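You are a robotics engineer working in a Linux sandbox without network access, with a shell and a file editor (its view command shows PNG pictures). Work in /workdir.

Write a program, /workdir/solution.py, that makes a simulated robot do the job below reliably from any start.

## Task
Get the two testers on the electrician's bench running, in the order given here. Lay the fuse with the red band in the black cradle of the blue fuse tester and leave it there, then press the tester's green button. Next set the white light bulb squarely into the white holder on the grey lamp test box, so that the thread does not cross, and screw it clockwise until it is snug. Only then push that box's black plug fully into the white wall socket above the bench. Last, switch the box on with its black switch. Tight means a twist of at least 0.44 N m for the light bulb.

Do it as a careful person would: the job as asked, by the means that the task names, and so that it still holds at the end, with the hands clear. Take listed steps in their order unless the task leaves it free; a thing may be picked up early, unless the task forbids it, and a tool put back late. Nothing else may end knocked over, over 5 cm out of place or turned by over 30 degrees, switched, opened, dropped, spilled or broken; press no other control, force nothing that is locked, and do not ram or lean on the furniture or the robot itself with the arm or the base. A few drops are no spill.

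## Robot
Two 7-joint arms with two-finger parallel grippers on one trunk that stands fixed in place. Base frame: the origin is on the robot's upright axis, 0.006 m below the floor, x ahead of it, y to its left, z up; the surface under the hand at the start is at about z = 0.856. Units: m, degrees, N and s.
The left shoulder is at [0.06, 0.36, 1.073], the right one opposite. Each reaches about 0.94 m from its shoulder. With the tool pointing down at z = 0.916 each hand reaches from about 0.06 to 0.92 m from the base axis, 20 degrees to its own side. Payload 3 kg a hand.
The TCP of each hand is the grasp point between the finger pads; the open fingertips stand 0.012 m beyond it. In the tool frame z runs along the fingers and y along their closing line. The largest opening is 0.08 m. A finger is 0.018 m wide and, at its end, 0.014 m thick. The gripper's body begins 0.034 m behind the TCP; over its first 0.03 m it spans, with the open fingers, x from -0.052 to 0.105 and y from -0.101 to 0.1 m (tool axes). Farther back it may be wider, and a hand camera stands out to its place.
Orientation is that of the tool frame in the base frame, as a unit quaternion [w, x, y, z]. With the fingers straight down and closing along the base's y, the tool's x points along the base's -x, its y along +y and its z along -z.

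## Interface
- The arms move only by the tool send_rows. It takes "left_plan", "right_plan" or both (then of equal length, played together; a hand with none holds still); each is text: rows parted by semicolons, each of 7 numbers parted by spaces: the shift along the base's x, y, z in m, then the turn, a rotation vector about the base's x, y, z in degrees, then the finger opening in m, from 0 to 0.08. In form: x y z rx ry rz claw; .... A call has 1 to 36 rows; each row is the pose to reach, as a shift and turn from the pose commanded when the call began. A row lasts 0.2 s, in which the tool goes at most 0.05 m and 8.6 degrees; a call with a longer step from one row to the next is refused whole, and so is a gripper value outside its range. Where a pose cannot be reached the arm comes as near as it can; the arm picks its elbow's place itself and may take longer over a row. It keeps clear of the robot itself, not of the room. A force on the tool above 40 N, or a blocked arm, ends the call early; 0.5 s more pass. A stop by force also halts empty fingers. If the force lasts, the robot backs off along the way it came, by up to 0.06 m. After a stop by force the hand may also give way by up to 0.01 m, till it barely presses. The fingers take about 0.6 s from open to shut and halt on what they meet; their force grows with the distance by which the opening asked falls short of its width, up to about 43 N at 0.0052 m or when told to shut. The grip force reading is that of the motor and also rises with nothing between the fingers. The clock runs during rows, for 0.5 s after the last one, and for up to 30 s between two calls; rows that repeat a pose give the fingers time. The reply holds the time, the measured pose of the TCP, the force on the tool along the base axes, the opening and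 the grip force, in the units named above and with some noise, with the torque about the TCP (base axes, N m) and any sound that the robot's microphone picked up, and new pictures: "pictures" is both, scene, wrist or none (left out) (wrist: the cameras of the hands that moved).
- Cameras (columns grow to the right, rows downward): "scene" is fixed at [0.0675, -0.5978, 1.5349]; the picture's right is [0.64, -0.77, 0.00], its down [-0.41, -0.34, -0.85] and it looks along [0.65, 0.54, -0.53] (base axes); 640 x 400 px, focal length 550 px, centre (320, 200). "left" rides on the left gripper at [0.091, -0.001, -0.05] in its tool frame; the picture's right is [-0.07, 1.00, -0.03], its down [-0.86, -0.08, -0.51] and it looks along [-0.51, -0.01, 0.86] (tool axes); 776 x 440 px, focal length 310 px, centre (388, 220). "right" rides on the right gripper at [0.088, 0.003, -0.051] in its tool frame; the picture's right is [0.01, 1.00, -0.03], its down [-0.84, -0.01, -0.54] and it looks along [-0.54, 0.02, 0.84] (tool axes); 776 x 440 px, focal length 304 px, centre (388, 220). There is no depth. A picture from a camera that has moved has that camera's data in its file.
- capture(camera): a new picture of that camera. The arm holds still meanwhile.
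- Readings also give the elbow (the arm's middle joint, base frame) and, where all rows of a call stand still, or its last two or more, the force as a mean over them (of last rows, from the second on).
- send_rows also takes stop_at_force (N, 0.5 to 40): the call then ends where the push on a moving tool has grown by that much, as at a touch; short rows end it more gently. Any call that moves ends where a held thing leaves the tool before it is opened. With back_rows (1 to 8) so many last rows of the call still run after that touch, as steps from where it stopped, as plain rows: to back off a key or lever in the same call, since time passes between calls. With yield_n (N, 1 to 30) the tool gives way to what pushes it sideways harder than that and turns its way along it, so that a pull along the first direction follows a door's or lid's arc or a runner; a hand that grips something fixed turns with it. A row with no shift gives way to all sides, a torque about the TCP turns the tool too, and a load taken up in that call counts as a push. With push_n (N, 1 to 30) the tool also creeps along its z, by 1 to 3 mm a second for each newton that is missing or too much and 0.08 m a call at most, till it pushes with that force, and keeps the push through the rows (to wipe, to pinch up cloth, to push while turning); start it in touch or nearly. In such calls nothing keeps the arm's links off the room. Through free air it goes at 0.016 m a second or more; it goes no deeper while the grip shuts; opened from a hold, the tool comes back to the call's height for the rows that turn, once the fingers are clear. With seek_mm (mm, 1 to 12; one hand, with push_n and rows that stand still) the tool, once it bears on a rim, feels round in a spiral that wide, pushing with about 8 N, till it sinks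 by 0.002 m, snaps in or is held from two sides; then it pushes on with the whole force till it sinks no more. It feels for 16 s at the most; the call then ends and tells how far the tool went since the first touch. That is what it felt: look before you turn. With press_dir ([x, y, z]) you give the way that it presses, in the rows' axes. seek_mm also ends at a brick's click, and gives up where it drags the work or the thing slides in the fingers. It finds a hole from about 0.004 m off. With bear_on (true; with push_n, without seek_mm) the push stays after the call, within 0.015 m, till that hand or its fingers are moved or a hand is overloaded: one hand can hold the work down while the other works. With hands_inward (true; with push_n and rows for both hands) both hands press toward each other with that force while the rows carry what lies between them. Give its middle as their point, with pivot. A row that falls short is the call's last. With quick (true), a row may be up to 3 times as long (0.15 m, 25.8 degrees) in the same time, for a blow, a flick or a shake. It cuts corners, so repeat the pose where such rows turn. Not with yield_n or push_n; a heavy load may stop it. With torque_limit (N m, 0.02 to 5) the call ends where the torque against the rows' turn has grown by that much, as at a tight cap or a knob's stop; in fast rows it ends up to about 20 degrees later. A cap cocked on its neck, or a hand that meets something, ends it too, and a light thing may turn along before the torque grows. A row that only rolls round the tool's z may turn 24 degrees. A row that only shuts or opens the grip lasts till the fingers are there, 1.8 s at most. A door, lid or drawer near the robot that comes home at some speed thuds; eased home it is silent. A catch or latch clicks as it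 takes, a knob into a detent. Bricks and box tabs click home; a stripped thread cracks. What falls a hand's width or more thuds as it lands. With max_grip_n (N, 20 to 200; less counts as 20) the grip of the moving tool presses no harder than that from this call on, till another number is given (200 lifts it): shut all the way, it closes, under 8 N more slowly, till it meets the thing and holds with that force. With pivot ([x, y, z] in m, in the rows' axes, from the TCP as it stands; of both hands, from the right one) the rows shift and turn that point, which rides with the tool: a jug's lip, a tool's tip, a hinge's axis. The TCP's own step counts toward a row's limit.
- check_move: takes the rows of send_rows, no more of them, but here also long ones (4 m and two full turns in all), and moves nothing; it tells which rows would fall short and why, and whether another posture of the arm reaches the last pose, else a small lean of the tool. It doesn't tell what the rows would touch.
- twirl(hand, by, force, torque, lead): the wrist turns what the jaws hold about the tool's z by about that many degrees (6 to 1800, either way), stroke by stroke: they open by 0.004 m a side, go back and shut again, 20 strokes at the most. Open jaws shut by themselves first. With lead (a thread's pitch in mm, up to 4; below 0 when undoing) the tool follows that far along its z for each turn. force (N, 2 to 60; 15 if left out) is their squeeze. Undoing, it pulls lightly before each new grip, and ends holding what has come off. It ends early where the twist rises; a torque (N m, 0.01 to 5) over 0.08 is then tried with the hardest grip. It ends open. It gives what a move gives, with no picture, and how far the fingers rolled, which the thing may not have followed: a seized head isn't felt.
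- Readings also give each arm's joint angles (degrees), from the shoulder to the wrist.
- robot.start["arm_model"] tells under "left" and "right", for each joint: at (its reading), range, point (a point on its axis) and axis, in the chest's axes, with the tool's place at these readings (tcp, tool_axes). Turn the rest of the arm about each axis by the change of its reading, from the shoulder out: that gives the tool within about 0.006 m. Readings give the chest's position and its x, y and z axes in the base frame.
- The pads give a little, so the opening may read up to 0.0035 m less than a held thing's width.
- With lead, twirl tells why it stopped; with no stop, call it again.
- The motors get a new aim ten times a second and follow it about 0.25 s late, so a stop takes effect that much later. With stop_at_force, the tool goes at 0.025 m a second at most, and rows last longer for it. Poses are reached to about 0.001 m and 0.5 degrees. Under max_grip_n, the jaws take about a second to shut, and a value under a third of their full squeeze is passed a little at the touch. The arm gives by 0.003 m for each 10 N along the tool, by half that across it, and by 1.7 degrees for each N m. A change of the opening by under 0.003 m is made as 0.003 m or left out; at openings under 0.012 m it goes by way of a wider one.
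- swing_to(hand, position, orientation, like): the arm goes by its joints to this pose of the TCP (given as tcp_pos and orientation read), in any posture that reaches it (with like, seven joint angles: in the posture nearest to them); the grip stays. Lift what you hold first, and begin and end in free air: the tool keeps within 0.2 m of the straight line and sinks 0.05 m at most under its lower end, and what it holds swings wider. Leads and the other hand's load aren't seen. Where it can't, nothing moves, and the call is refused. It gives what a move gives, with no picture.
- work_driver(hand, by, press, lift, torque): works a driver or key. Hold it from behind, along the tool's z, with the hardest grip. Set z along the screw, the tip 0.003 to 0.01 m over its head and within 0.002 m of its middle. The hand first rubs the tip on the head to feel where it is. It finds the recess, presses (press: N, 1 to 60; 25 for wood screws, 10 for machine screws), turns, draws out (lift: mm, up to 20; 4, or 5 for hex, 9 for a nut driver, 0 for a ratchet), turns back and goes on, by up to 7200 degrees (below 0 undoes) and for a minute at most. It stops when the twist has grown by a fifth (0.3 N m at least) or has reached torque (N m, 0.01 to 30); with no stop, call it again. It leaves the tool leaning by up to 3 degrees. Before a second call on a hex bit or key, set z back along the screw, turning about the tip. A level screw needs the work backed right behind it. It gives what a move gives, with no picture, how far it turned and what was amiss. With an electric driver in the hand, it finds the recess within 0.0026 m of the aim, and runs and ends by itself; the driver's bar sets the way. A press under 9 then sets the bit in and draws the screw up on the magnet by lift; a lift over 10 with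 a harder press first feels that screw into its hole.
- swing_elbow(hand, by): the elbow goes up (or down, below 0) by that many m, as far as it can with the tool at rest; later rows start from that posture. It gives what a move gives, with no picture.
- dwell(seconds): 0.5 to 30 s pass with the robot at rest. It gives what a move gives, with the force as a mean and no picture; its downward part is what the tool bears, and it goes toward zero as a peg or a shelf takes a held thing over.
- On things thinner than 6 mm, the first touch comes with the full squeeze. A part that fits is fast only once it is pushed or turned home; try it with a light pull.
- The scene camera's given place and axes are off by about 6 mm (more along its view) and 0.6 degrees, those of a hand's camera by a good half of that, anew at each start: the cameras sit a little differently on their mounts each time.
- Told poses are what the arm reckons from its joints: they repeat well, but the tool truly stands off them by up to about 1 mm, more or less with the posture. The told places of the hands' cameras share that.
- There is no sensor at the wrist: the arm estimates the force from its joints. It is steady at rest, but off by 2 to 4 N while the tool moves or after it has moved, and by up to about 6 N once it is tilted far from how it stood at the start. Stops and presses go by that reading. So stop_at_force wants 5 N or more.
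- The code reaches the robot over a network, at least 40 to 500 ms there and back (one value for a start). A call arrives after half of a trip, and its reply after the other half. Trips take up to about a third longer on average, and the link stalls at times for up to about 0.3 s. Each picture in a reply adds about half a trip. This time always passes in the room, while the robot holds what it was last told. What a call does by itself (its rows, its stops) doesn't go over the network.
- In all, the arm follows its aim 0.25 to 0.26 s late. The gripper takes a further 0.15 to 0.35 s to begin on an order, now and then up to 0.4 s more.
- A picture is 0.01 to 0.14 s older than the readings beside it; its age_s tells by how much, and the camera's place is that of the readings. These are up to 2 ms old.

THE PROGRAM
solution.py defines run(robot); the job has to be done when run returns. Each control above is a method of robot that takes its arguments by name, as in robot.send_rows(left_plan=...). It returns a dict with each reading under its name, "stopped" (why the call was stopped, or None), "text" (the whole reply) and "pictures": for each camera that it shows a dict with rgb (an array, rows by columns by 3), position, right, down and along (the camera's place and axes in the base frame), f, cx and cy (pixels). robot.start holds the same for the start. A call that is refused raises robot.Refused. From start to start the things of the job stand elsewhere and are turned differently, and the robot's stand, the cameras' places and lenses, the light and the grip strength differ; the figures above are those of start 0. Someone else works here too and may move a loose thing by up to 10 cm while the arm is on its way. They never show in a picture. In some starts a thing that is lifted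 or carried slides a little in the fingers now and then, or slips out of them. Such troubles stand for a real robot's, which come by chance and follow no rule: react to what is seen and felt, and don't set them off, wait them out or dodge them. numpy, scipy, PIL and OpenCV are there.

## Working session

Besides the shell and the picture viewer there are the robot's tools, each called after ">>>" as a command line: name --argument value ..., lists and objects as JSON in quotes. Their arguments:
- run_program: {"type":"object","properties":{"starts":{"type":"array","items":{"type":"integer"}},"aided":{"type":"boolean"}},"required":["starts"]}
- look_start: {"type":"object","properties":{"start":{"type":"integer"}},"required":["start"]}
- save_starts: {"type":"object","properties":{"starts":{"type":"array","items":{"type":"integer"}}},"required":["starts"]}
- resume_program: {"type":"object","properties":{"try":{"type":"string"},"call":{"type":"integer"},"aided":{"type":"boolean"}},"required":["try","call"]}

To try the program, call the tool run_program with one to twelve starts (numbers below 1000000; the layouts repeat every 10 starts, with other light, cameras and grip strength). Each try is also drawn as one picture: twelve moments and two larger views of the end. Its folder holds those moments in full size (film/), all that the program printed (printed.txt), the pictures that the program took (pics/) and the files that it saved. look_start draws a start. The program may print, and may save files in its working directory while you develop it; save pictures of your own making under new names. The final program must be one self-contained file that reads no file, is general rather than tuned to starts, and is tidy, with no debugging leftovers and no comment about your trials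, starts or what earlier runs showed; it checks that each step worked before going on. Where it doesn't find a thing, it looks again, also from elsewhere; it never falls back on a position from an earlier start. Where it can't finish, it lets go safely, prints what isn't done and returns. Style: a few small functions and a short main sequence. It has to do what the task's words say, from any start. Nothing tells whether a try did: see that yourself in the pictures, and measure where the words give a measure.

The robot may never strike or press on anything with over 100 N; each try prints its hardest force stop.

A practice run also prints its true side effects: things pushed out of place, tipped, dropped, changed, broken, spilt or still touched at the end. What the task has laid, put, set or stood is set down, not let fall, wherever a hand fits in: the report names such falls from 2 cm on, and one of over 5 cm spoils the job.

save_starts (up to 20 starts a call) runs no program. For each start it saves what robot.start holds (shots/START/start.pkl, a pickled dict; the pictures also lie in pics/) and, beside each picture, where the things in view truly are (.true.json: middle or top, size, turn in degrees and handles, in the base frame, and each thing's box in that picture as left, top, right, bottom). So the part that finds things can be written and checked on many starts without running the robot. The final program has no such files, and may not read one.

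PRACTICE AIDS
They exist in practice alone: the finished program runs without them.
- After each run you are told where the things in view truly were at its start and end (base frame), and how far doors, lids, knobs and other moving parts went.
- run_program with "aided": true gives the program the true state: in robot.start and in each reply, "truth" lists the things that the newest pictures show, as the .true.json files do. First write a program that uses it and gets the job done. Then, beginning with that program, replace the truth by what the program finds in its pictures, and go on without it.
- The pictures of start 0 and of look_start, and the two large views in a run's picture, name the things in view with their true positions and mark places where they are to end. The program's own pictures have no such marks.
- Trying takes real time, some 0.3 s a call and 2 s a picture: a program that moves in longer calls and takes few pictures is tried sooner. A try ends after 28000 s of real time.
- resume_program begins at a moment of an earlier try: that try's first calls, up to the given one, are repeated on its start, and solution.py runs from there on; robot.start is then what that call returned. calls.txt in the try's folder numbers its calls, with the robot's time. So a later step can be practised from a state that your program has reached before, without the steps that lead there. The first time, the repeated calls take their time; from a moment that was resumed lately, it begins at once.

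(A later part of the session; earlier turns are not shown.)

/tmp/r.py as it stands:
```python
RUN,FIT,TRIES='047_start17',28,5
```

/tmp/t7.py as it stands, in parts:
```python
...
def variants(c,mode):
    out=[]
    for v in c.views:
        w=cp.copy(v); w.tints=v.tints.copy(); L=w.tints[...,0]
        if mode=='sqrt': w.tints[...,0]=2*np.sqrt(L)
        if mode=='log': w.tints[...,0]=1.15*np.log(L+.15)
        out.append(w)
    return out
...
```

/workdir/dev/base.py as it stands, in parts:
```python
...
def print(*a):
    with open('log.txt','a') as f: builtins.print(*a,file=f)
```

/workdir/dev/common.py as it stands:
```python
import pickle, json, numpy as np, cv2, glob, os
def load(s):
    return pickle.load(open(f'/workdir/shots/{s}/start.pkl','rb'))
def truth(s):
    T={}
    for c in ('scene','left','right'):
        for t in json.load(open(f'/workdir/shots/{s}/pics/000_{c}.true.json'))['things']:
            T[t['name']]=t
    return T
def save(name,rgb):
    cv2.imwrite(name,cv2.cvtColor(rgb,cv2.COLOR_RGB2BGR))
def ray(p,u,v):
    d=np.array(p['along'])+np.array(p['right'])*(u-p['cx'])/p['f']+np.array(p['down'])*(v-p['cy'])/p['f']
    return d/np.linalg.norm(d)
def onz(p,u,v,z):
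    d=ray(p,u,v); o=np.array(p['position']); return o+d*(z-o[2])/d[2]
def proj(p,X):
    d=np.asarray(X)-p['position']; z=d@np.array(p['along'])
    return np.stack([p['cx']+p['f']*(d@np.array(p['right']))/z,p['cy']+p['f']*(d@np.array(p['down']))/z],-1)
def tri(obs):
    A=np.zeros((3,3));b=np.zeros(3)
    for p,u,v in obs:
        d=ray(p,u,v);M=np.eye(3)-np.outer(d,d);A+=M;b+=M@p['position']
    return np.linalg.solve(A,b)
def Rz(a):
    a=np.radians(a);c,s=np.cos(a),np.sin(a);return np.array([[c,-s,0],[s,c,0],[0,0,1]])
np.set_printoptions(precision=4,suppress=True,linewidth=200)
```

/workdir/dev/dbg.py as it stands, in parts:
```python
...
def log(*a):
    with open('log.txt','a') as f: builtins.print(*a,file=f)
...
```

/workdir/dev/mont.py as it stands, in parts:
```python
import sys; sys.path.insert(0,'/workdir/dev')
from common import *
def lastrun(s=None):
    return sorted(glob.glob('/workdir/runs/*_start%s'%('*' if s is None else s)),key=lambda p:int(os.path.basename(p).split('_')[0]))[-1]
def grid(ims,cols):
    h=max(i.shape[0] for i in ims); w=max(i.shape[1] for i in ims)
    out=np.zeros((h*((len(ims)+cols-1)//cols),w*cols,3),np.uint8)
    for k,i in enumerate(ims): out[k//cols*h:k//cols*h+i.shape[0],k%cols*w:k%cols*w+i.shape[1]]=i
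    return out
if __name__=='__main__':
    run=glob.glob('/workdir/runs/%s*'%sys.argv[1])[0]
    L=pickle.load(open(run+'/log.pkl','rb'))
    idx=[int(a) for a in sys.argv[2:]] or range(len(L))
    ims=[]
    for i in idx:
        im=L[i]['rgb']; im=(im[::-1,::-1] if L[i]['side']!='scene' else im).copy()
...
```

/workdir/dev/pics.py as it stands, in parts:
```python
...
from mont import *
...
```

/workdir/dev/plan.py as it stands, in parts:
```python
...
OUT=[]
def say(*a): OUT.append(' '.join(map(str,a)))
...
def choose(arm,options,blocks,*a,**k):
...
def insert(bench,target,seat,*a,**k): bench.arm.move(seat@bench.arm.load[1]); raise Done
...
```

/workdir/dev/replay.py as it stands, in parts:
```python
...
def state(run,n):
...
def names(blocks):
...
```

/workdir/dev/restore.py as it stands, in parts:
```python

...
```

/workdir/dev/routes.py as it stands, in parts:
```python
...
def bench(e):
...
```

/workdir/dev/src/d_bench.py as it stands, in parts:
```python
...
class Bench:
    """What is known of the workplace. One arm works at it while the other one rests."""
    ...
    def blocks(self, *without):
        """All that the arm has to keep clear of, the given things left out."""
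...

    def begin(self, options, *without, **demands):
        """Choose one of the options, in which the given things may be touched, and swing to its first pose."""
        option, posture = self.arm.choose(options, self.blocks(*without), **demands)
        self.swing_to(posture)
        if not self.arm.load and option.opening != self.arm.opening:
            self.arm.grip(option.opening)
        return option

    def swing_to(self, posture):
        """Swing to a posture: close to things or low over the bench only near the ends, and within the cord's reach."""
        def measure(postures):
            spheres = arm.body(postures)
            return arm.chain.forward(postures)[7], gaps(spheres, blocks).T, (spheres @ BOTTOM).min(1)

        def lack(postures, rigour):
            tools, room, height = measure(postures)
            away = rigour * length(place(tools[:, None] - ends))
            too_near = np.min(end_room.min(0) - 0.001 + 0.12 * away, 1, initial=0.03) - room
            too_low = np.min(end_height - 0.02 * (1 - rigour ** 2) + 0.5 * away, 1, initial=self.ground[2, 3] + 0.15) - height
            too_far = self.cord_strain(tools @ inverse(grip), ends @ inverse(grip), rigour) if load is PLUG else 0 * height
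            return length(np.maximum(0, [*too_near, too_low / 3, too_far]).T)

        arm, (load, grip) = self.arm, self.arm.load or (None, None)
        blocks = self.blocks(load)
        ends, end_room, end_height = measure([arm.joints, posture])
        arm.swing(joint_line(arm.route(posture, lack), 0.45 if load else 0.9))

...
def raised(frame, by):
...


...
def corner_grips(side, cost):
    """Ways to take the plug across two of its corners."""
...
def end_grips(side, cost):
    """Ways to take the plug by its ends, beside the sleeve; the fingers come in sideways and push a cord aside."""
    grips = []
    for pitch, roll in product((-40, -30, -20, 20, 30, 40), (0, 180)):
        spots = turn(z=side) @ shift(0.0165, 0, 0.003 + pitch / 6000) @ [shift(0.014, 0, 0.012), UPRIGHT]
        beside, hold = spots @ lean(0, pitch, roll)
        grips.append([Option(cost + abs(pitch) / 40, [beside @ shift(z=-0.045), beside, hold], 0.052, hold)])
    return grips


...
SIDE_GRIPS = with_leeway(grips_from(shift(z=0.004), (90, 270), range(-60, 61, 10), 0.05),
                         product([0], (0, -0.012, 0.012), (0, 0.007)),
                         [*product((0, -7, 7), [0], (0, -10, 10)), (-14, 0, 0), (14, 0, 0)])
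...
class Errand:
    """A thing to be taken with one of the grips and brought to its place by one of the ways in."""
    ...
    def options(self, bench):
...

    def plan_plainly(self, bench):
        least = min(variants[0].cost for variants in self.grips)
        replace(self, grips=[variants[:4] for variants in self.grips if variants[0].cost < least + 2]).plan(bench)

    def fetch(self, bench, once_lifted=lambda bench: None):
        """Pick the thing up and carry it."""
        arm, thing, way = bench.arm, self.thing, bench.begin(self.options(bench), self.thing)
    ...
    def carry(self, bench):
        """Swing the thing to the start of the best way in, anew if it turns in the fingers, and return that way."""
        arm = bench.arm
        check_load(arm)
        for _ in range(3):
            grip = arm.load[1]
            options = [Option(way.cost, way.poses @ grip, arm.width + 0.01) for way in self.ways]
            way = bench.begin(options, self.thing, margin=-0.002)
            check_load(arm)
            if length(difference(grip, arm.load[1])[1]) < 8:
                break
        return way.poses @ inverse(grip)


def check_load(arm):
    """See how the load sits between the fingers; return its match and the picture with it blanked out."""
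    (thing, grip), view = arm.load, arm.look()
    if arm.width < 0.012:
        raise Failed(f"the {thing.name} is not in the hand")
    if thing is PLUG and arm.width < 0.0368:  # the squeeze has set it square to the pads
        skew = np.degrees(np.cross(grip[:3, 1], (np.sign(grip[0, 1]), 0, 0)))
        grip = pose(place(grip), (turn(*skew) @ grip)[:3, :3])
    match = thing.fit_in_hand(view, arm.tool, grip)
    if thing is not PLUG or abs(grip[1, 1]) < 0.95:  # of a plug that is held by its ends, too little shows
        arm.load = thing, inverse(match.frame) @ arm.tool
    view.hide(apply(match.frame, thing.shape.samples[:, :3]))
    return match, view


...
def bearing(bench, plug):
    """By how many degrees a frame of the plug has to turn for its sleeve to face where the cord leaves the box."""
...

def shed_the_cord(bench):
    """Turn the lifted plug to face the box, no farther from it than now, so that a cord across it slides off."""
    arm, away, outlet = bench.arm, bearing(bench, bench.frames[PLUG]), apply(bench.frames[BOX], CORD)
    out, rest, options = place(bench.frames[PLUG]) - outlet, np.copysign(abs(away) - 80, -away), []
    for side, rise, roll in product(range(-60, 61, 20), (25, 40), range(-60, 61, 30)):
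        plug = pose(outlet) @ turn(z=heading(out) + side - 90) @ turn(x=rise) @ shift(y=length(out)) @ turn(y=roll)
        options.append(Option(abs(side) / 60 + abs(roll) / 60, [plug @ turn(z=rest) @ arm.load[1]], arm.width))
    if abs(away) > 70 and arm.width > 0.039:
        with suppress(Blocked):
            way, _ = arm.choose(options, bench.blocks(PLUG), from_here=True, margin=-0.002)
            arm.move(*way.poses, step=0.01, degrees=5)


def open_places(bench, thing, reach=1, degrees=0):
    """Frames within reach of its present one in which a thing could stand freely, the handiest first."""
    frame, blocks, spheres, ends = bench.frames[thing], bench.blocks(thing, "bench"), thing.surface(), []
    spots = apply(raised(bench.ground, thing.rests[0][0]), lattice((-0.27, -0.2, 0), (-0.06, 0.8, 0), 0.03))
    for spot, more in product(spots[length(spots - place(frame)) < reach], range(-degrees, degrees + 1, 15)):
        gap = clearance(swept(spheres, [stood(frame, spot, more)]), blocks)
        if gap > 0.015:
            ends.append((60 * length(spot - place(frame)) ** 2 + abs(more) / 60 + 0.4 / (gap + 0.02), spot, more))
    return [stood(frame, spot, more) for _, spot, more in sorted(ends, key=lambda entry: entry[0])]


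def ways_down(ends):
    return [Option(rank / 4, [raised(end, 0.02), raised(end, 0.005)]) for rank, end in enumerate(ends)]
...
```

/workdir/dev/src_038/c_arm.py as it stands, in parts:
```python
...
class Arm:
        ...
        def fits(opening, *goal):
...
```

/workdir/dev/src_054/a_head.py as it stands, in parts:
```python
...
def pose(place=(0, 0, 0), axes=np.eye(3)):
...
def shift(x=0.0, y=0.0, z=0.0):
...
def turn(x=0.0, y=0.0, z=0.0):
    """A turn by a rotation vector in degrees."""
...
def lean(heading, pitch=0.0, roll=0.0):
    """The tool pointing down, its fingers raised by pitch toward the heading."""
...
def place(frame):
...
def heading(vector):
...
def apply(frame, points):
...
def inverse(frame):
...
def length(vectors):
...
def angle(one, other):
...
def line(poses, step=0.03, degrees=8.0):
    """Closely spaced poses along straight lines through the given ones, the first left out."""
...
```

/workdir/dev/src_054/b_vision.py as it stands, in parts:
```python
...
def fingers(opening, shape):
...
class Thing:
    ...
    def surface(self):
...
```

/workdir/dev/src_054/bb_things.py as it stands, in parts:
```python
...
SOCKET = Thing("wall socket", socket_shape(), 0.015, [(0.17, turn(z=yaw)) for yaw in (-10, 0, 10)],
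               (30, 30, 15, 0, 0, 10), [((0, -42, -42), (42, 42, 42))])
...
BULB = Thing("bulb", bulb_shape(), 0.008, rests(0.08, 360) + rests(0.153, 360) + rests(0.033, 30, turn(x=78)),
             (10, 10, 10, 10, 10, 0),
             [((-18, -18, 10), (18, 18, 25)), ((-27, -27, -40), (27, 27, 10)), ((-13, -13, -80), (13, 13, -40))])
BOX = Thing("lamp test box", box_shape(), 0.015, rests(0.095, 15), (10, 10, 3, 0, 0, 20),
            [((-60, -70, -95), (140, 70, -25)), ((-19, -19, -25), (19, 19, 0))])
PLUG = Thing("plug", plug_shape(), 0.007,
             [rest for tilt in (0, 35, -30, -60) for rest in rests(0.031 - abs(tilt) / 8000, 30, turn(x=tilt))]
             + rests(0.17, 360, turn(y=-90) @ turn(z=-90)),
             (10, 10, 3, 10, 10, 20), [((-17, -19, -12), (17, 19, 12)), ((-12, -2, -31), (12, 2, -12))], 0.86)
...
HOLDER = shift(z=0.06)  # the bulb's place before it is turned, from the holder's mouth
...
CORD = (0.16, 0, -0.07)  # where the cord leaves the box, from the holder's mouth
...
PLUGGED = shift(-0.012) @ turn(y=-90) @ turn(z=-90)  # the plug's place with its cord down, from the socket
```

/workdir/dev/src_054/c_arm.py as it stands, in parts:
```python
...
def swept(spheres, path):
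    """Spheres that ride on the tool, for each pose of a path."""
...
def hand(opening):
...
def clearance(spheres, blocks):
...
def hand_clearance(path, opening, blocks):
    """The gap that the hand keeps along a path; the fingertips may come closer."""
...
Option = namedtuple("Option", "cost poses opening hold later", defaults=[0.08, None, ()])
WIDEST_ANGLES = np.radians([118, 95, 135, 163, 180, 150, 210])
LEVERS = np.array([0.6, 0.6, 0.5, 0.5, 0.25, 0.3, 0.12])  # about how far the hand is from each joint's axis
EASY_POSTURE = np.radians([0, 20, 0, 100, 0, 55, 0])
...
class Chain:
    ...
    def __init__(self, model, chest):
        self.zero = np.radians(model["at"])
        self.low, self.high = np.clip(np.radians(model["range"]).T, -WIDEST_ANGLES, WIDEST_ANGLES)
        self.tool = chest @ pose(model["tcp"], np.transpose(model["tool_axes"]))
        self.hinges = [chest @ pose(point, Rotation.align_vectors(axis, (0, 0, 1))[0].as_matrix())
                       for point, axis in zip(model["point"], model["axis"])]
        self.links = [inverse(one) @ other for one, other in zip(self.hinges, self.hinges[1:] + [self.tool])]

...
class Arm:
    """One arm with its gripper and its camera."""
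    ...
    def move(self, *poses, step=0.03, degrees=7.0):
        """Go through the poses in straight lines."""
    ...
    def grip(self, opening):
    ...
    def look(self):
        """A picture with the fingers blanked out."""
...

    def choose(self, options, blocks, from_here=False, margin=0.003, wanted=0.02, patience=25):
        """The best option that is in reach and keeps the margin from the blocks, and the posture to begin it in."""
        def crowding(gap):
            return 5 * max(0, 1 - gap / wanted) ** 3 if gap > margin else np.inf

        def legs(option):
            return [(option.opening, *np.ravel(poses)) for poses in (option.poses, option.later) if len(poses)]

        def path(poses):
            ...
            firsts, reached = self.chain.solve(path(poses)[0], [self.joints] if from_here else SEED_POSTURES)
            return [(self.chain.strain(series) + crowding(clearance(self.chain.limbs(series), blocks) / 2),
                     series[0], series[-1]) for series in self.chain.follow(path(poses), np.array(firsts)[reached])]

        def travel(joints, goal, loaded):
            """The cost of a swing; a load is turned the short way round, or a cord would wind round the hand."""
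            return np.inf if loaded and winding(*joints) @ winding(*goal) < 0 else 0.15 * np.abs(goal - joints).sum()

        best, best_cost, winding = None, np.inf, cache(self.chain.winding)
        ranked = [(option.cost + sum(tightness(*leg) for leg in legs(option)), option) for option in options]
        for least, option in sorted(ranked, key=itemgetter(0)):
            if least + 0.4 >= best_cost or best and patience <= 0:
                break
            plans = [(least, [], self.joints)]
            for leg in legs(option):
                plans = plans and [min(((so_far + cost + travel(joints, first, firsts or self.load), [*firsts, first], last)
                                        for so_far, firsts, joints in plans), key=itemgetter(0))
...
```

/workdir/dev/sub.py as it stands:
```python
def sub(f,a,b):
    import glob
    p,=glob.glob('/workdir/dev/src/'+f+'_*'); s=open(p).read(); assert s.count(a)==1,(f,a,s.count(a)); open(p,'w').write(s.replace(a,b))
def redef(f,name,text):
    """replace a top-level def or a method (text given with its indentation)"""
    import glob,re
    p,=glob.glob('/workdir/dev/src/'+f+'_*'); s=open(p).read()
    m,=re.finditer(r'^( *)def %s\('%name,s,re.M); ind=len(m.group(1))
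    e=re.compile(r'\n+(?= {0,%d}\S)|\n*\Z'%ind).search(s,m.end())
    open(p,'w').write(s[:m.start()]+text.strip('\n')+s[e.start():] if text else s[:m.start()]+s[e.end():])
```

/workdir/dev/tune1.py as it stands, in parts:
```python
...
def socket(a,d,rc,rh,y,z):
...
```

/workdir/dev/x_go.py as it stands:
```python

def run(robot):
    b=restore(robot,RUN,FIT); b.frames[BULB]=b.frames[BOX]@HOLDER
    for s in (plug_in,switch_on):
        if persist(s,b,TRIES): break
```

```bash
cd /workdir && cat > /tmp/t.py <<'E'
import sys; sys.path.insert(0,'/workdir/dev')
from replay import *
import plan
b,F=state(sys.argv[1],int(sys.argv[2])); b.arm.chain.low[5]=np.radians(-20); box=b.frames[BOX]
ways=[Option(0, b.frames[SOCKET] @ PLUGGED @ [shift(z=0.028), shift(z=0.005)])]
for dx,dy,spin in ((0,.02,0),(0,.035,0),(-.02,.02,0),(-.035,0,0),(0.02,.03,0),(0,0,-15),(0,.02,-15),(0,0.02,-25),(0,.3,0)):
    b.frames[BOX]=pose(b.ground[:3,:3]@(dx,dy,0))@box@shift(.04)@turn(z=spin)@shift(-.04); b.frames[BULB]=b.frames[BOX]@HOLDER; OUT.clear()
    for nm,G in (('e',end_grips(0,0)),('c',corner_grips(40,0)),('s',SIDE_GRIPS)):
        try: b.arm.choose(Errand(PLUG,G,ways).options(b),b.blocks(PLUG))
        except Blocked: say('-')
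    print(dx,dy,spin,*OUT,flush=True)
E
python3 /tmp/t.py 047_start17 28 > /tmp/a.txt & python3 /tmp/t.py 044_start7 28; wait; cat /tmp/a.txt
```

```text
0 0.02 0 - - -
0 0.035 0 - [c2.2 22/24/+0.4>2/102/+0.6 gap5/40 o74 0s] -
-0.02 0.02 0 - - -
-0.035 0 0 - - -
0.02 0.03 0 - [c2.7 23/44/+0.7>-15/114/+0.6 gap8/13 o74 0s] -
0 0 -15 - - -
0 0.02 -15 - [c1.4 22/24/+0.4>2/102/+0.6 gap4/22 o74 0s] -
0 0.02 -25 - [c0.8 10/35/+0.6>-11/103/+0.6 gap6/36 o74 0s] -
0 0.3 0 [c1.0 -15/56/+0.8>-35/90/+0.0 gap3/20 o52 0s] [c0.8 10/35/+0.6>-11/103/+0.6 gap24/36 o74 0s] -
0 0.02 0 - - -
0 0.035 0 - [c2.7 24/33/+0.5>-8/108/+0.6 gap6/25 o74 0s] -
-0.02 0.02 0 - - -
-0.035 0 0 - [c2.2 23/23/+0.4>0/102/+0.6 gap3/40 o74 0s] -
0.02 0.03 0 - [c2.7 24/33/+0.5>-8/108/+0.6 gap9/25 o74 0s] -
0 0 -15 - - -
0 0.02 -15 - [c2.2 23/23/+0.4>0/102/+0.6 gap5/40 o74 0s] -
0 0.02 -25 - [c0.8 11/34/+0.5>-12/103/+0.6 gap8/36 o74 0s] -
0 0.3 0 - [c0.8 11/34/+0.5>-12/103/+0.6 gap24/36 o74 0s] -
```

```bash
cd /workdir && cat > dev/downs.py <<'E'
"""plug set-downs of runs: origin, placed, settled (ground frame)"""
import sys; sys.path.insert(0,'/workdir/dev')
from plan import *
import re
for pre in sys.argv[1:]:
  for d in sorted(glob.glob('/workdir/runs/%s*'%pre)):
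    F=pickle.load(open(d+'/fits.pkl','rb')); L=pickle.load(open(d+'/log.pkl','rb')); t=L[-1]['truth'].get('lamp test box socket')
    G=pose(t['centre'])@turn(z=t['yaw']+90)@shift(-.011,0,-.17) if t else raised([f[2] for f in F if f[:2]==('fit','wall socket')][-1],-.17)
    def s(f): f=inverse(G)@f; return '(%4.0f %4.0f) %4.0f t%2.0f>%4.0f'%(*1000*place(f)[:2],heading(f[:,1])-90,angle(f[:3,2],(0,0,1)),heading(f[:,2]))
    last=None; held=None; want=False
    for l in open(d+'/log.txt'):
        m=re.match(r'#(\d+) \[\d+\] (fit|held) plug',l)
        if m and m[2]=='held': held=F[int(m[1])][2]
        if m and m[2]=='fit':
            if want: print(d[-11:].strip('/s'),s(last),'|',s(held),'|',s(F[int(m[1])][2])); want=False; held=None
            last=F[int(m[1])][2]
        if l.startswith('## set_down') and held is not None: want=True
E
python3 dev/downs.py 04 05
```

```text
040_start1 ( -27   68)  -59 t 2>  15 | ( -44  -30) -206 t110> 160 | ( -82   84)  -30 t56>  58
040_start1 ( -70   77)  -18 t51>  72 | ( -69   75)  -23 t65>  79 | ( -89   77)  -37 t45>  53
040_start1 ( -89   76)  -36 t46>  53 | ( -89   78)  -35 t46>  53 | (-120   47)  -40 t46>  52
041_start7 ( -37   68)  -23 t16> 170 | ( -22   65)  -30 t13> 177 | (-140  -19)   -6 t 4>  29
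043_start14 ( -25   61)    9 t20> -79 | (-111   35)  -81 t21>-169 | (-111   29)  -37 t15>-126
043_start7 ( -37   69)  -22 t17> 174 | (-137    8) -113 t 1>-133 | ( -94  -17)  -86 t 1>  28
044_start2 (-100 -185) -135 t 0>  46 | (-140 -141) -165 t 0> -20 | (-100 -187) -145 t 2> 106
044_start2 (-100 -187) -145 t 2> 118 | (-114 -142) -205 t 0> -19 | (-107 -164) -145 t13> -55
044_start2 (-107 -164) -145 t13> -55 | (-140 -171) -235 t 0>  -1 | (-119 -200) -167 t 3> 141
044_start7 ( -36   69)  -23 t16> 170 | (-112    7)  -84 t 1> -87 | ( -77    9)  -64 t 4>  49
045_start7 ( -71    8)  -69 t 2> 140 | (-165  -51)  -39 t 0>-125 | (-149  -25)  -63 t33> 113
047_start17 ( -36   68)  -23 t15> 171 | (-113   18)  -86 t 6>-122 | ( -78   28)  -73 t23>  15
047_start24 ( -27   60)    8 t20> -81 | (-138   10)  -83 t 2>  80 | (-134    7)  -42 t18>-136
047_start27 ( -36   68)  -24 t16> 173 | (-112   10)  -85 t 0> 147 | (-103   47)  -44 t29> -80
047_start34 ( -24   59)   14 t22> -78 | (-137    4)  -78 t 4> 152 | (-130    1)  -46 t17>-137
053_start17 ( -36   68)  -24 t14> 170 | (-139  -18) -115 t 0>   7 | (-115   -0) -101 t43>  10
055_start17 ( -36   68)  -24 t13> 172 | (-113  -18)  -71 t19> 126 | ( -88   -5)  -89 t49>  66
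056_start17 ( -36   68)  -24 t13> 173 | (-110  -19)  -69 t 8> 155 | ( -86   -6)  -89 t47>  60
056_start17 ( -86   -6)  -89 t47>  60 | ( -87   11)  -82 t 0> 163 | (-190  -42) -142 t71> -54
```

```bash
cd /workdir && cp -r dev/src dev/src_056 && python3 - <<'E' && (python3 dev/jit.py 047_start17:28 3 & python3 dev/jit.py 047_start27:27 3; wait; dev/pp plug 2 4 14 24 34 | sed 's/<[^>]*>//g') | cut -c1-250
import sys; sys.path.insert(0,'dev')
from sub import *
sub('c','''            """The cost of a swing; a load is turned the short way round, or a cord would wind round the hand."""
            return np.inf if loaded and winding(*joints) @ winding(*goal) < 0 else 0.15 * np.abs(goal - joints).sum()
''','''            """The cost of a swing; a load had better be turned the short way round."""
            return 0.15 * np.abs(goal - joints).sum() + (8 if loaded and winding(*joints) @ winding(*goal) < 0 else 0)
''')
sub('c','''        self.low, self.high = np.clip(np.radians(model["range"]).T, -WIDEST_ANGLES, WIDEST_ANGLES)''',
'''        self.low, self.high = np.clip(np.radians(model["range"]).T, *WIDEST_ANGLES)''')
sub('c','''WIDEST_ANGLES = np.radians([118, 95, 135, 163, 180, 150, 210])''','''WIDEST_ANGLES = np.radians([(-118, -95, -135, 0, -180, -22, -210), (118, 95, 135, 163, 180, 150, 210)])''')
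sub('d','''        option, posture = self.arm.choose(options, self.blocks(*without), **demands)
        self.swing_to(posture)
''','''        option, posture = self.arm.choose(options, self.blocks(*without), **demands)
        winding = self.arm.chain.winding
        if self.arm.load and self.arm.load[0] is PLUG and PLUG in without and winding(*self.arm.joints) @ winding(*posture) < 0:
            self.unwind()
        self.swing_to(posture)
''')
sub('d','''    def swing_to(self, posture):''','''    def unwind(self):
        """Roll the wrist round while the hand points along the plug's cord, so that it cannot wind round the fingers."""
        outlet, options = pose(apply(self.frames[BOX], CORD)), []
        for side, pitch, roll, way in product(range(-90, 91, 45), (10, 30, 50), range(0, 360, 30), (1, -1)):
            tool = outlet @ lean(side, pitch, roll) @ shift(z=-0.2)
            options.append(Option(pitch / 40, [tool @ turn(z=way * more) for more in (0, 140, 280)], self.arm.width))
        self.arm.move(*self.begin(options).poses)

    def swing_to(self, posture):''')
E
```

```text
047_start17 [c-3.2 -14/45/-0.7>-27/90/-0.0 gap7/37 o52 0s] shed -98 -14/45/-0.7 4s
047_start27 [c-3.5 -12/36/-0.6>-17/90/-0.0 gap8/39 o52 0s] shed -18 62/59/+0.3 5s
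047_start27 [c-1.8 29/26/+0.4>-0/102/+0.6 gap4/40 o74 0s] shed -15 14/52/+0.7 2s
047_start17 [c-3.5 -10/33/-0.5>-17/90/-0.0 gap10/39 o52 0s] shed -16 63/59/+0.3 4s
047_start27 [c-3.2 -16/43/-0.7>-27/90/-0.0 gap9/37 o52 0s] shed -18 70/57/+0.2 4s
047_start17 [c-3.2 -16/42/-0.7>-27/90/-0.0 gap10/37 o52 0s] shed -19 70/57/+0.2 4s
ok  2 plug [c0.5 -51/0/-0.0>-66/0/-0.0 gap56/27 o50 1s]  put plug [-0.19 -0.14] -150 [c0.8 114/30/+0.5>-6/60/-0.9 gap37/18 o50 0s] shed 1 114/30/+0.5  calls 47 8s
ok  4 plug [c8.0 6/30/-0.4>-9/30/-0.4 gap19/34 o74 0s]  put plug [-0.06  0.04] -1 [c-1.8 62/46/-0.7>-19/109/-0.6 gap5/31 o74 1s] shed -65 -44/55/-0.8  calls 47 11s
ok  14 plug [c8.0 6/30/-0.4>-9/30/-0.4 gap19/34 o74 0s]  put plug [-0.06  0.04] -1 [c-1.8 62/46/-0.7>-19/109/-0.6 gap5/31 o74 1s] shed -65 -44/55/-0.8  calls 48 12s
ok  24 plug [c8.0 6/30/-0.4>-9/30/-0.4 gap19/34 o74 0s]  put plug [-0.06  0.04] -1 [c-1.8 62/46/-0.7>-19/109/-0.6 gap5/31 o74 1s] shed -65 -44/55/-0.8  calls 46 11s
ok  34 plug [c8.0 6/30/-0.4>-9/30/-0.4 gap19/34 o74 0s]  put plug [-0.06  0.04] -1 [c-1.8 62/46/-0.7>-19/109/-0.6 gap5/31 o74 1s] shed -65 -44/55/-0.8  calls 45 11s
```

```bash
cd /workdir && cat > /tmp/x.py <<'E'
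_eg=end_grips
def end_grips(side,cost): return _eg(side,cost)[6:8]
_un=Bench.unwind; _mv=Arm.move
def _u(b):
    b.arm.look()
    def mv(a,*P,**k):
        for p in line([a.aim,*P],degrees=75): _mv(a,p,**k); a.look()
    Arm.move=mv; _un(b); Arm.move=_mv
Bench.unwind=_u
E
echo "RUN,FIT,TRIES='047_start17',28,2" > /tmp/r.py;  dev/mk dev/restore.py /tmp/r.py /tmp/x.py dev/x_go.py && echo ok
```

```text
ok
```

>>> resume_program --try "047_start17" --call 166 --aided true

```text
start 17: the program ran to its end; ended at 366 s after 39 calls; force stops 0; side effects: lamp tester cord is still touched; picture: runs/057_start17/film.png
truly, at the start (base frame, m): red fuse middle [0.395, 0.271, 0.864], turned 54.0 degrees; fuse cradle top [0.497, 0.288, 0.897], turned -86.0 degrees; fuse test button middle [0.585, 0.249, 0.901], slid to -0.0 (shut 0.0, open 0.004); lamp test box middle [0.842, -0.09, 0.903], turned -117.0 degrees; lamp test box plug middle [0.917, -0.258, 0.878], turned -13.0 degrees; lamp test box socket middle [0.963, -0.324, 1.026], turned -85.0 degrees; lamp test switch middle [0.746, -0.098, 0.885], turned to -0.0 degrees (shut 0.0, open 50.0); earths drawer middle [0.857, -0.132, 1.378], slid to 0.0254 (shut 0.0, open 0.128); markers drawer middle [0.857, -0.132, 1.248], slid to 0.0253 (shut 0.0, open 0.128); saddles drawer middle [0.882, -0.13, 1.313], slid to -0.0 (shut 0.0, open 0.128); cable connector middle [0.803, 0.244, 1.369], turned -102.0 degrees; crimps drawer middle [0.875, -0.03, 1.313], slid to 0.0 (shut 0.0, open 0.128); caps drawer middle [0.833, 0.168, 1.313], slid to 0.0255 (shut 0.0, open 0.128); studs drawer middle [0.875, -0.03, 1.378], slid to 0.0 (shut 0.0, open 0.128); lock rings drawer middle [0.875, -0.03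, 1.248], slid to 0.0 (shut 0.0, open 0.128); ties packet middle [0.824, 0.066, 1.441], turned -89.0 degrees
truly, at the end (base frame, m): red fuse middle [0.496, 0.29, 0.906], turned 95.0 degrees; fuse cradle top [0.497, 0.288, 0.897], turned -86.0 degrees; fuse test button middle [0.585, 0.249, 0.901], slid to -0.0 (shut 0.0, open 0.004); lamp test box middle [0.842, -0.091, 0.903], turned -116.0 degrees; lamp test box plug middle [0.922, -0.255, 0.877], turned -23.0 degrees; lamp test box socket middle [0.963, -0.324, 1.026], turned -85.0 degrees; lamp test switch middle [0.746, -0.1, 0.885], turned to -0.0 degrees (shut 0.0, open 50.0); lamp test box cord middle [0.892, -0.284, 0.891]; light bulb middle [0.859, -0.055, 0.981], turned 80.0 degrees; double socket plate middle [0.561, -0.254, 0.869], turned -84.0 degrees; double socket plate middle [0.56, -0.253, 0.86], turned -87.0 degrees; markers drawer middle [0.857, -0.132, 1.248], slid to 0.0253 (shut 0.0, open 0.128); lock rings drawer middle [0.875, -0.03, 1.248], slid to 0.0 (shut 0.0, open 0.128); single back box middle [0.532, -0.094, 0.873], turned -80.0 degrees; voltage pen middle [0.48, 0.509, 0.865], turned -75.0 degrees; cable connector middle [0.623, -0.581, 0.866], turned -29.0 degrees
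truly, parts that move: fuse test button slides from 0 (shut) to 4 (open) mm: -0 at the start, -0 to -0 on the way, -0 at the end; lamp test switch turns from 0 (shut) to 50 (open) degrees: -0 at the start, -0 to -0 on the way, -0 at the end; earths drawer slides from 0 (shut) to 128 (open) mm: 25.4 at the start, 25.4 to 25.4 on the way, 25.4 at the end; markers drawer slides from 0 (shut) to 128 (open) mm: 25.3 at the start, 25.3 to 25.3 on the way, 25.3 at the end; saddles drawer slides from 0 (shut) to 128 (open) mm: -0 at the start, -0 to -0 on the way, -0 at the end; crimps drawer slides from 0 (shut) to 128 (open) mm: 0 at the start, 0 to 0 on the way, 0 at the end; caps drawer slides from 0 (shut) to 128 (open) mm: 25.5 at the start, 25.5 to 25.5 on the way, 25.5 at the end; studs drawer slides from 0 (shut) to 128 (open) mm: 0 at the start, 0 to 0 on the way, 0 at the end
```

```bash
cd /workdir && W=170 dev/lg 057 '^[!]|FAILED|chose|slide|route|plug|held|##|force' | uniq -c | head -40; python3 dev/pics.py 057_start17 f1 f2 f3 && echo ok
```

```text
      1 === 057_start17
      1 ## plug_in call 0 cpu 1
      1 #0 [9] fit plug sup 0.61 ev 115 err [-0.1 -0.3 -0.3] yaw -20 tilt 13.6 (true -19 16)
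      1 # chose cost 6.3 52/56/0.8 -> 52/56/0.8 gap 5 16 open 0.050
      1 #1 [15] confirm plug sup 0.54 ev 34 err [-0.2 0.2 -1.1] yaw -19 tilt 13.6 (true -19 16)
      1 !16 r t 327.4 [0.9078, -0.2628, 0.8999] F [-1.5, 0.2, 4.6] M [-0.14, 0.15, -0.17] w 0.05 {'force': 9} 
      1 #! FAILED something is in the way of the plug
      1 ## plug_in call 18 cpu 7
      1 #2 [31] fit plug sup 0.66 ev 127 err [-0.1 -0.6 0.6] yaw -26 tilt 0.6 (true -25 1)
      1 # chose cost 10.3 55/50/0.8 -> 10/50/0.8 gap 7 23 open 0.050
      1 #3 [38] confirm plug sup 0.53 ev 32 err [0.3 -0.1 -0.7] yaw -25 tilt 0.6 (true -25 1)
      1 !39 r t 366.1 [0.9123, -0.2722, 0.9084] F [-0.9, 2.4, 2.1] M [-0.13, 0.12, -0.21] w 0.05 {'force': 9} 
      1 #! FAILED something is in the way of the plug
ok
```

```bash
cd /workdir && cat > /tmp/t.py <<'E'
import sys; sys.path.insert(0,'/workdir/dev')
from replay import *
import plan
for run,n in (('047_start17',28),('047_start27',27),('044_start7',28)):
    b,F=state(run,n); b.frames[BULB]=b.frames[BOX]@HOLDER; bl=b.blocks(PLUG); N=names(bl)
    if '17' in run: b.frames[PLUG]=pickle.load(open('/workdir/runs/057_start17/fits.pkl','rb'))[0][2]
    for pitch in (15,20,25,30):
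        hold=shift(.0165,0,.003+pitch/6000)@lean(0,pitch,0); be=shift(.014,0,.012)@hold; out=[]
        for T in (be@shift(z=-.045),be@shift(z=-.03),be@shift(z=-.015),be,hold):
            h=[hand_clearance([b.frames[PLUG]@T],.052,[x]) for x in bl]; out.append('%.0f %s'%(1000*min(h),N[np.argmin(h)][:6]))
        print(run,pitch,out)
E
python3 /tmp/t.py
```

```text
047_start17 15 ['0 drawer', '9 wall s', '5 wall s', '13 lamp t', '14 lamp t']
047_start17 20 ['-0 drawer', '11 drawer', '8 wall s', '13 lamp t', '13 lamp t']
047_start17 25 ['8 drawer', '17 lamp t', '14 wall s', '12 lamp t', '13 lamp t']
047_start17 30 ['18 lamp t', '16 lamp t', '14 lamp t', '12 lamp t', '9 bench']
047_start27 15 ['6 drawer', '15 wall s', '8 wall s', '14 lamp t', '14 lamp t']
047_start27 20 ['8 drawer', '18 drawer', '13 wall s', '14 wall s', '14 lamp t']
047_start27 25 ['20 drawer', '18 lamp t', '15 lamp t', '13 lamp t', '13 lamp t']
047_start27 30 ['19 lamp t', '17 lamp t', '14 lamp t', '12 lamp t', '5 bench']
044_start7 15 ['-1 drawer', '9 drawer', '6 wall s', '15 lamp t', '15 lamp t']
044_start7 20 ['2 drawer', '13 drawer', '11 wall s', '13 wall s', '15 lamp t']
044_start7 25 ['16 drawer', '18 lamp t', '16 lamp t', '12 wall s', '13 bench']
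044_start7 30 ['20 lamp t', '17 lamp t', '15 lamp t', '13 lamp t', '4 bench']
```

```bash
cd /workdir && python3 - <<'E' && (python3 dev/jit.py 047_start17:28 3 & python3 dev/jit.py 047_start27:27 3; wait) | cut -c1-250; sed -i '1,2d' /tmp/x.py;  echo "RUN,FIT,TRIES='047_start17',28,1" > /tmp/r.py;  dev/mk dev/restore.py /tmp/r.py /tmp/x.py dev/x_go.py && echo ok
import sys; sys.path.insert(0,'dev')
from sub import *
sub('d','''product((-40, -30, -20, 20, 30, 40), (0, 180))''','''product(range(-35, 41, 15), (0, 180))''')
sub('d','''[beside @ shift(z=-0.045), beside, hold]''','''[beside @ shift(z=-0.04), beside, hold]''')
E
```

```text
047_start27 [c-3.4 -13/41/-0.6>-22/90/-0.0 gap13/38 o52 0s] shed -18 77/58/+0.2 5s
047_start17 [c-3.4 -14/40/-0.6>-22/90/-0.0 gap12/38 o52 0s] shed -19 57/58/+0.2 5s
047_start27 [c-1.8 29/26/+0.4>-0/102/+0.6 gap4/40 o74 0s] shed -15 14/52/+0.7 2s
047_start17 [c-3.4 -12/38/-0.6>-22/90/-0.0 gap10/38 o52 0s] shed -16 77/57/+0.3 4s
047_start27 [c-3.4 -16/38/-0.6>-22/90/-0.0 gap12/38 o52 0s] shed -18 76/58/+0.2 4s
047_start17 [c-3.4 -16/37/-0.6>-22/90/-0.0 gap7/38 o52 0s] shed -19 56/58/+0.2 4s
ok
```

>>> resume_program --try "047_start17" --call 166 --aided true

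```text
start 17: the program ran to its end; ended at 467 s after 103 calls; force stops 0; side effects: none; picture: runs/058_start17/film.png
truly, at the start (base frame, m): red fuse middle [0.395, 0.271, 0.864], turned 54.0 degrees; fuse cradle top [0.497, 0.288, 0.897], turned -86.0 degrees; fuse test button middle [0.585, 0.249, 0.901], slid to -0.0 (shut 0.0, open 0.004); lamp test box middle [0.842, -0.09, 0.903], turned -117.0 degrees; lamp test box plug middle [0.917, -0.258, 0.878], turned -13.0 degrees; lamp test box socket middle [0.963, -0.324, 1.026], turned -85.0 degrees; lamp test switch middle [0.746, -0.098, 0.885], turned to -0.0 degrees (shut 0.0, open 50.0); earths drawer middle [0.857, -0.132, 1.378], slid to 0.0254 (shut 0.0, open 0.128); markers drawer middle [0.857, -0.132, 1.248], slid to 0.0253 (shut 0.0, open 0.128); saddles drawer middle [0.882, -0.13, 1.313], slid to -0.0 (shut 0.0, open 0.128); cable connector middle [0.803, 0.244, 1.369], turned -102.0 degrees; crimps drawer middle [0.875, -0.03, 1.313], slid to 0.0 (shut 0.0, open 0.128); caps drawer middle [0.833, 0.168, 1.313], slid to 0.0255 (shut 0.0, open 0.128); studs drawer middle [0.875, -0.03, 1.378], slid to 0.0 (shut 0.0, open 0.128); lock rings drawer middle [0.875, -0.03, 1.248], slid to 0.0 (shut 0.0, open 0.128); ties packet middle [0.824, 0.066, 1.441], turned -89.0 degrees
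truly, at the end (base frame, m): red fuse middle [0.496, 0.29, 0.906], turned 95.0 degrees; fuse cradle top [0.497, 0.288, 0.897], turned -86.0 degrees; fuse test button middle [0.585, 0.249, 0.901], slid to -0.0 (shut 0.0, open 0.004); lamp test box middle [0.819, -0.102, 0.903], turned -120.0 degrees; lamp test box plug middle [0.949, -0.325, 1.026], turned -86.0 degrees; lamp test box socket middle [0.963, -0.324, 1.026], turned -85.0 degrees; lamp test switch middle [0.723, -0.104, 0.896], turned to 50.0 degrees (shut 0.0, open 50.0); markers drawer middle [0.857, -0.132, 1.248], slid to 0.0253 (shut 0.0, open 0.128); light bulb middle [0.839, -0.068, 0.981], turned 76.0 degrees; lock rings drawer middle [0.875, -0.03, 1.248], slid to 0.0 (shut 0.0, open 0.128); saddles drawer middle [0.882, -0.13, 1.313], slid to -0.0 (shut 0.0, open 0.128); lamp test box cord middle [0.876, -0.287, 0.92]; crimps drawer middle [0.875, -0.03, 1.313], slid to 0.0 (shut 0.0, open 0.128); earths drawer middle [0.857, -0.132, 1.378], slid to 0.0254 (shut 0.0, open 0.128); bushes drawer middle [0.867, 0.07, 1.248], slid to 0.0 (shut 0.0, open 0.128); double socket plate middle [0.561, -0.254, 0.869], turned -84.0 degrees
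truly, parts that move: fuse test button slides from 0 (shut) to 4 (open) mm: -0 at the start, -0 to -0 on the way, -0 at the end; lamp test switch turns from 0 (shut) to 50 (open) degrees: -0 at the start, -0 to 50 on the way, 50 at the end; earths drawer slides from 0 (shut) to 128 (open) mm: 25.4 at the start, 25.4 to 25.4 on the way, 25.4 at the end; markers drawer slides from 0 (shut) to 128 (open) mm: 25.3 at the start, 25.3 to 25.3 on the way, 25.3 at the end; saddles drawer slides from 0 (shut) to 128 (open) mm: -0 at the start, -0 to -0 on the way, -0 at the end; crimps drawer slides from 0 (shut) to 128 (open) mm: 0 at the start, 0 to 0 on the way, 0 at the end; caps drawer slides from 0 (shut) to 128 (open) mm: 25.5 at the start, 25.5 to 25.5 on the way, 25.5 at the end; studs drawer slides from 0 (shut) to 128 (open) mm: 0 at the start, 0 to 0 on the way, 0 at the end
```

```bash
cd /workdir && W=150 dev/lg 058 '^[!]|FAILED|chose|slide|route|plug|held|##' | uniq -c | head -40; python3 dev/tr.py 058 | cut -c1-200; python3 dev/pics.py 058_start17 5 7 8 9 10 11 12 15 17 && echo ok
```

```text
      1 === 058_start17
      1 ## plug_in call 0 cpu 1
      1 #0 [9] fit plug sup 0.62 ev 121 err [-0.1 -0.3 -0.1] yaw -20 tilt 13.6 (true -19 16)
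      1 # chose cost -3.4 -14/38/-0.6 -> -22/90/-0.0 gap 12 38 open 0.052
      1 #1 [13] confirm plug sup 0.51 ev 28 err [-0.2 0.6 0.] yaw -20 tilt 13.9 (true -19 16)
      1 #2 [18] held plug sup 0.52 ev 17 err [0.4 1.5 -0.8] yaw 2 tilt 67.9 (true -3 67)
      1 # slide [-0.7 0.8 2.2] [-0.2 0. 0.1] w 0.0403
      1 # chose cost 0.0 -22/90/-0.0 -> -22/90/-0.0 gap 38 open 0.050
      1 # chose cost 0.8 90/30/-0.4 -> 90/30/0.1 gap 53 open 0.040
      1 #3 [41] held plug sup 0.63 ev 26 err [-0.4 1.3 -0.] yaw -90 tilt 91.1 (true -91 91)
      1 # slide [0.4 1.2 0.] [0.6 -3.3 4.] w 0.0403
      1 #4 [42] held plug sup 0.62 ev 25 err [-0.3 1.1 -0.1] yaw -90 tilt 91.1 (true -91 91)
      1 # slide [0.2 1.1 0.1] [0.7 -3.4 4.1] w 0.0403
      1 !44 r t 361.2 [0.9139, -0.3438, 1.0258] F [-4.6, 2.0, -0.7] M [0.1, 0.01, 0.17] w 0.0403 {'force': 6} 
      1 !45 r t 369.1 [0.9284, -0.3421, 1.0253] F [-2.4, 1.9, 1.0] M [0.01, 0.3, -0.05] w 0.0403 {'push_n': 12, 'seek_mm': 6} 
      1 #6 [46] held plug sup 0.60 ev 25 err [-0.5 2.9 0.1] yaw -84 tilt 90.4 (true -86 91)
      1 # slide [1.4 0.8 -1.1] [-0.2 -0.5 0.2] w 0.0403
      1 !47 r t 375.1 [0.9374, -0.3418, 1.0261] F [-29.9, -6.9, 5.0] M [0.19, -0.4, 0.29] w 0.0403 {'push_n': 30} snap 
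      1 #7 [60] fit plug sup 0.70 ev 153 err [0.6 0.3 -0.1] yaw -87 tilt 90.3 (true -86 90)
      1 ## switch_on call 60 cpu 11
      1 # route 1378 rigour 0.69 9
      1 # chose cost 0.0 -31/40/0.6 -> -31/4/0.1 gap 14 open 0.030
      1 !90 r t 446.6 [0.7115, -0.0969, 0.8959] F [-1.1, 0.2, -2.1] M [-0.1, -0.08, -0.21] w 0.03 click 
058_start17
   bulb [0] 80 z0.9810 [18] 75 z0.9810 [24] 65 z0.9810 [28] 69 z0.9810 [30] 73 z0.9810 [41] 74 z0.9810 [46] 76 z0.9810
    box [0] -116 (0.842 -0.091) [18] -122 (0.827 -0.073) [19] -122 (0.827 -0.072) [24] -132 (0.803 -0.083) [28] -128 (0.807 -0.095) [30] -124 (0.814 -0.100) [41] -122 (0.816 -0.101) [46] -121 (0.818 -
ok
```

View /tmp/m.png

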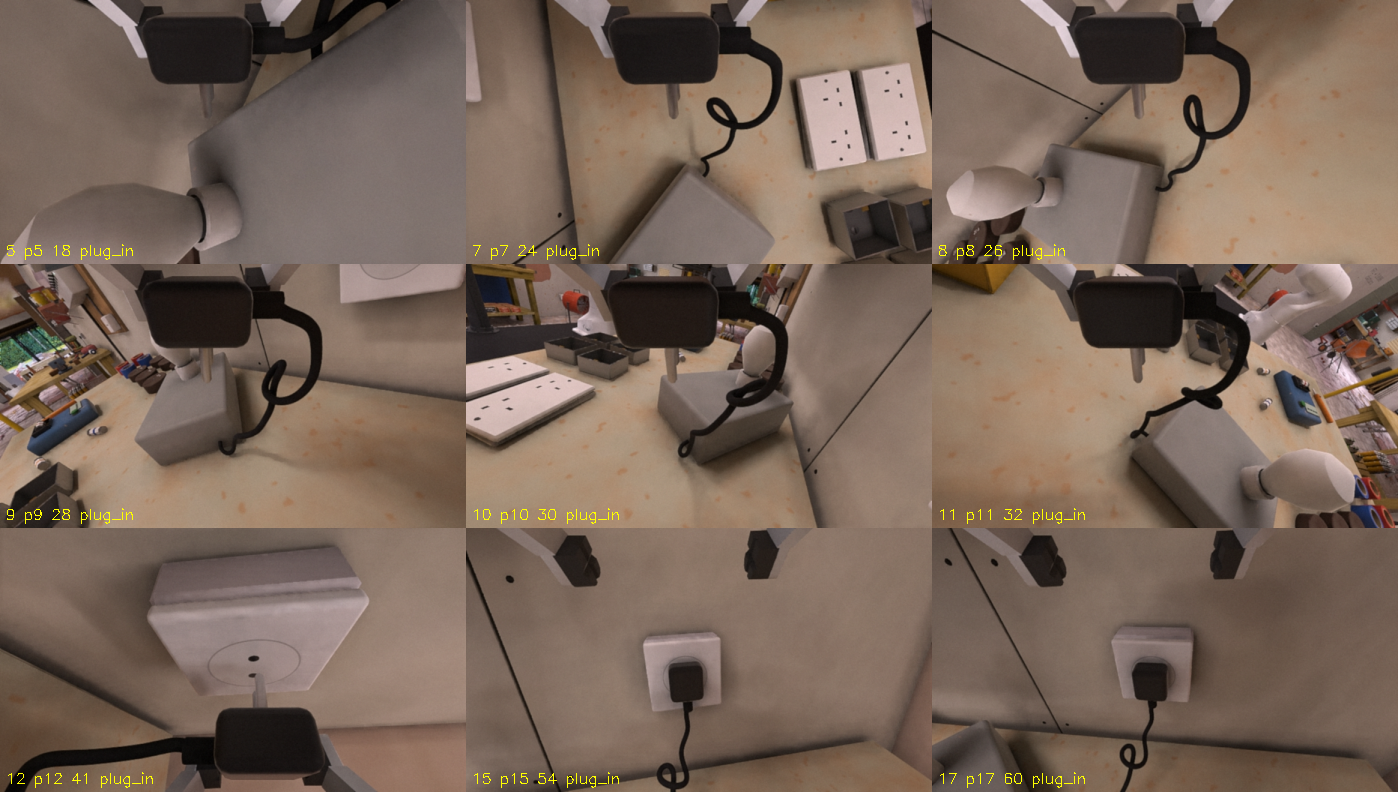

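```bash
cd /workdir
grep -n "unwind\|winding" dev/src/*.py | cut -c1-150; python3 - <<'E' && (python3 dev/jit.py 047_start17:28 3 & python3 dev/jit.py 047_start27:27 3; wait; dev/pp plug 2 4 14 | sed 's/<[^>]*>//g') | cut -c1-250
import sys; sys.path.insert(0,'dev')
from sub import *
sub('d','''        winding = self.arm.chain.winding
        if self.arm.load and self.arm.load[0] is PLUG and PLUG in without and winding(*self.arm.joints) @ winding(*posture) < 0:
            self.unwind()
''','')
redef('d','unwind','')
sub('d','''    if thing is not PLUG or abs(grip[1, 1]) < 0.95:  # of a plug that is held by its ends, too little shows
        arm.load = thing, inverse(match.frame) @ arm.tool
''','''    arm.load = thing, inverse(match.frame) @ arm.tool
''')
sub('d','''            way = bench.begin(options, self.thing, margin=-0.002)
''','''            if self.thing is PLUG:
                unwind(bench, arm.choose(options, bench.blocks(PLUG), margin=-0.002)[1])
            way = bench.begin(options, self.thing, margin=-0.002)
''')
redef('d','shed_the_cord','''
def shed_the_cord(bench):
    """Turn the lifted plug to face the box, no farther from it than now, so that a cord across it slides off."""
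    arm, away, outlet = bench.arm, bearing(bench, bench.frames[PLUG]), apply(bench.frames[BOX], CORD)
    if abs(away) < 70 or arm.width < 0.039:
        return
    out, blocks, options = place(bench.frames[PLUG]) - outlet, bench.blocks(PLUG), []
    for side, rise, roll in product(range(-60, 61, 20), (25, 40, 55, 70), range(-60, 61, 30)):
        plug = pose(outlet) @ turn(z=heading(out) + side - 90) @ turn(x=rise) @ shift(y=length(out)) @ turn(y=roll)
        tool = plug @ turn(z=np.copysign(abs(away) - 80, -away)) @ arm.load[1]
        if clearance(swept(PLUG.surface(), line([arm.aim, tool]) @ inverse(arm.load[1])), blocks) > 0.008:
            options.append(Option((abs(side) + rise / 2 + abs(roll)) / 60, [tool], arm.width))
    with suppress(Blocked):
        arm.move(*arm.choose(options, blocks, from_here=True, margin=-0.002)[0].poses, step=0.01, degrees=5)


def unwind(bench, posture):
    """If the hand has to turn the long way to a posture, let it do so while it points along the plug's cord."""
    arm, outlet, options = bench.arm, pose(apply(bench.frames[BOX], CORD)), []
    for side, pitch, roll, way in product(range(-90, 91, 45), (10, 30, 50), range(0, 360, 30), (1, -1)):
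        tool = outlet @ lean(side, pitch, roll) @ shift(z=-0.16)
        options.append(Option(pitch / 40, [tool @ turn(z=way * more) for more in (0, 140, 280)], arm.width))
    if arm.chain.winding(*arm.joints) @ arm.chain.winding(*posture) < 0:
        arm.move(*bench.begin(options, dearest=LONG_WAY).poses)
''')
sub('c','''(8 if loaded and winding(*joints) @ winding(*goal) < 0 else 0)''','''LONG_WAY * bool(loaded and winding(*joints) @ winding(*goal) < 0)''')
sub('c','''a load had better be turned the short way round."""''','''a load is best turned the short way, or a cord might wind round the hand."""''')
sub('c','''LEVERS =''','''LONG_WAY = 8  # the cost of turning a load by more than half a turn
LEVERS =''')
sub('c','''wanted=0.02, patience=25):''','''wanted=0.02, patience=25, dearest=np.inf):''')
sub('c','''best, best_cost, winding = None, np.inf,''','''best, best_cost, winding = None, dearest,''')
redef('d','plan','''
    def plan(self, bench, dearest=np.inf):
        bench.arm.choose(self.options(bench), bench.blocks(self.thing), margin=bench.margin, patience=0, dearest=dearest)
''')
redef('d','plan_plainly','''
    def plan_plainly(self, bench):
        least = min(variants[0].cost for variants in self.grips)
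        plain = [variants[:4] for variants in self.grips if variants[0].cost < least + 2]
        replace(self, grips=plain).plan(bench, least + LONG_WAY)
''')
E
```

```text
dev/src/c_arm.py:109:    def winding(self, *posture):
dev/src/c_arm.py:235:            return 0.15 * np.abs(goal - joints).sum() + (8 if loaded and winding(*joints) @ winding(*goal) < 0 else 0)
dev/src/c_arm.py:237:        best, best_cost, winding = None, np.inf, cache(self.chain.winding)
dev/src/d_bench.py:58:        winding = self.arm.chain.winding
dev/src/d_bench.py:59:        if self.arm.load and self.arm.load[0] is PLUG and PLUG in without and winding(*self.arm.joints) @ winding(*posture) < 0:
dev/src/d_bench.py:60:            self.unwind()
dev/src/d_bench.py:66:    def unwind(self):
047_start17 [c-3.4 -14/40/-0.6>-22/90/-0.0 gap12/38 o52 0s] shed -19 52/70/+0.1 5s
047_start27 [c-3.4 -13/41/-0.6>-22/90/-0.0 gap13/38 o52 0s] shed -18 39/78/-0.2 6s
047_start27 [c-1.8 29/26/+0.4>-0/102/+0.6 gap4/40 o74 0s] shed -15 14/52/+0.7 2s
047_start17 [c-3.4 -12/38/-0.6>-22/90/-0.0 gap10/38 o52 0s] shed -16 39/77/-0.2 5s
047_start27 [c-3.4 -16/38/-0.6>-22/90/-0.0 gap12/38 o52 0s] shed -18 51/69/+0.1 5s
047_start17 [c-3.4 -16/37/-0.6>-22/90/-0.0 gap7/38 o52 0s] shed -19 51/70/+0.1 5s
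ok  2 plug [c0.5 -51/0/-0.0>-66/0/-0.0 gap56/27 o50 1s]  put plug [-0.19 -0.14] -150 [c0.8 114/30/+0.5>-6/60/-0.9 gap37/18 o50 0s] shed 1 114/30/+0.5  calls 47 9s
ok  4 plug [c8.0 6/30/-0.4>-24/30/-0.4 gap19/34 o74 0s]  put plug [-0.11  0.01] -16 [c-3.4 27/32/+0.4>-20/90/+0.0 gap24/34 o52 1s] shed -65 -45/51/+0.5  calls 48 12s
ok  14 plug [c8.0 6/30/-0.4>-24/30/-0.4 gap19/34 o74 0s]  put plug [-0.11  0.01] -16 [c-3.9 93/22/+0.1>10/90/-0.0 gap31/38 o52 1s] shed -65 -6/37/-0.1  calls 47 11s
```

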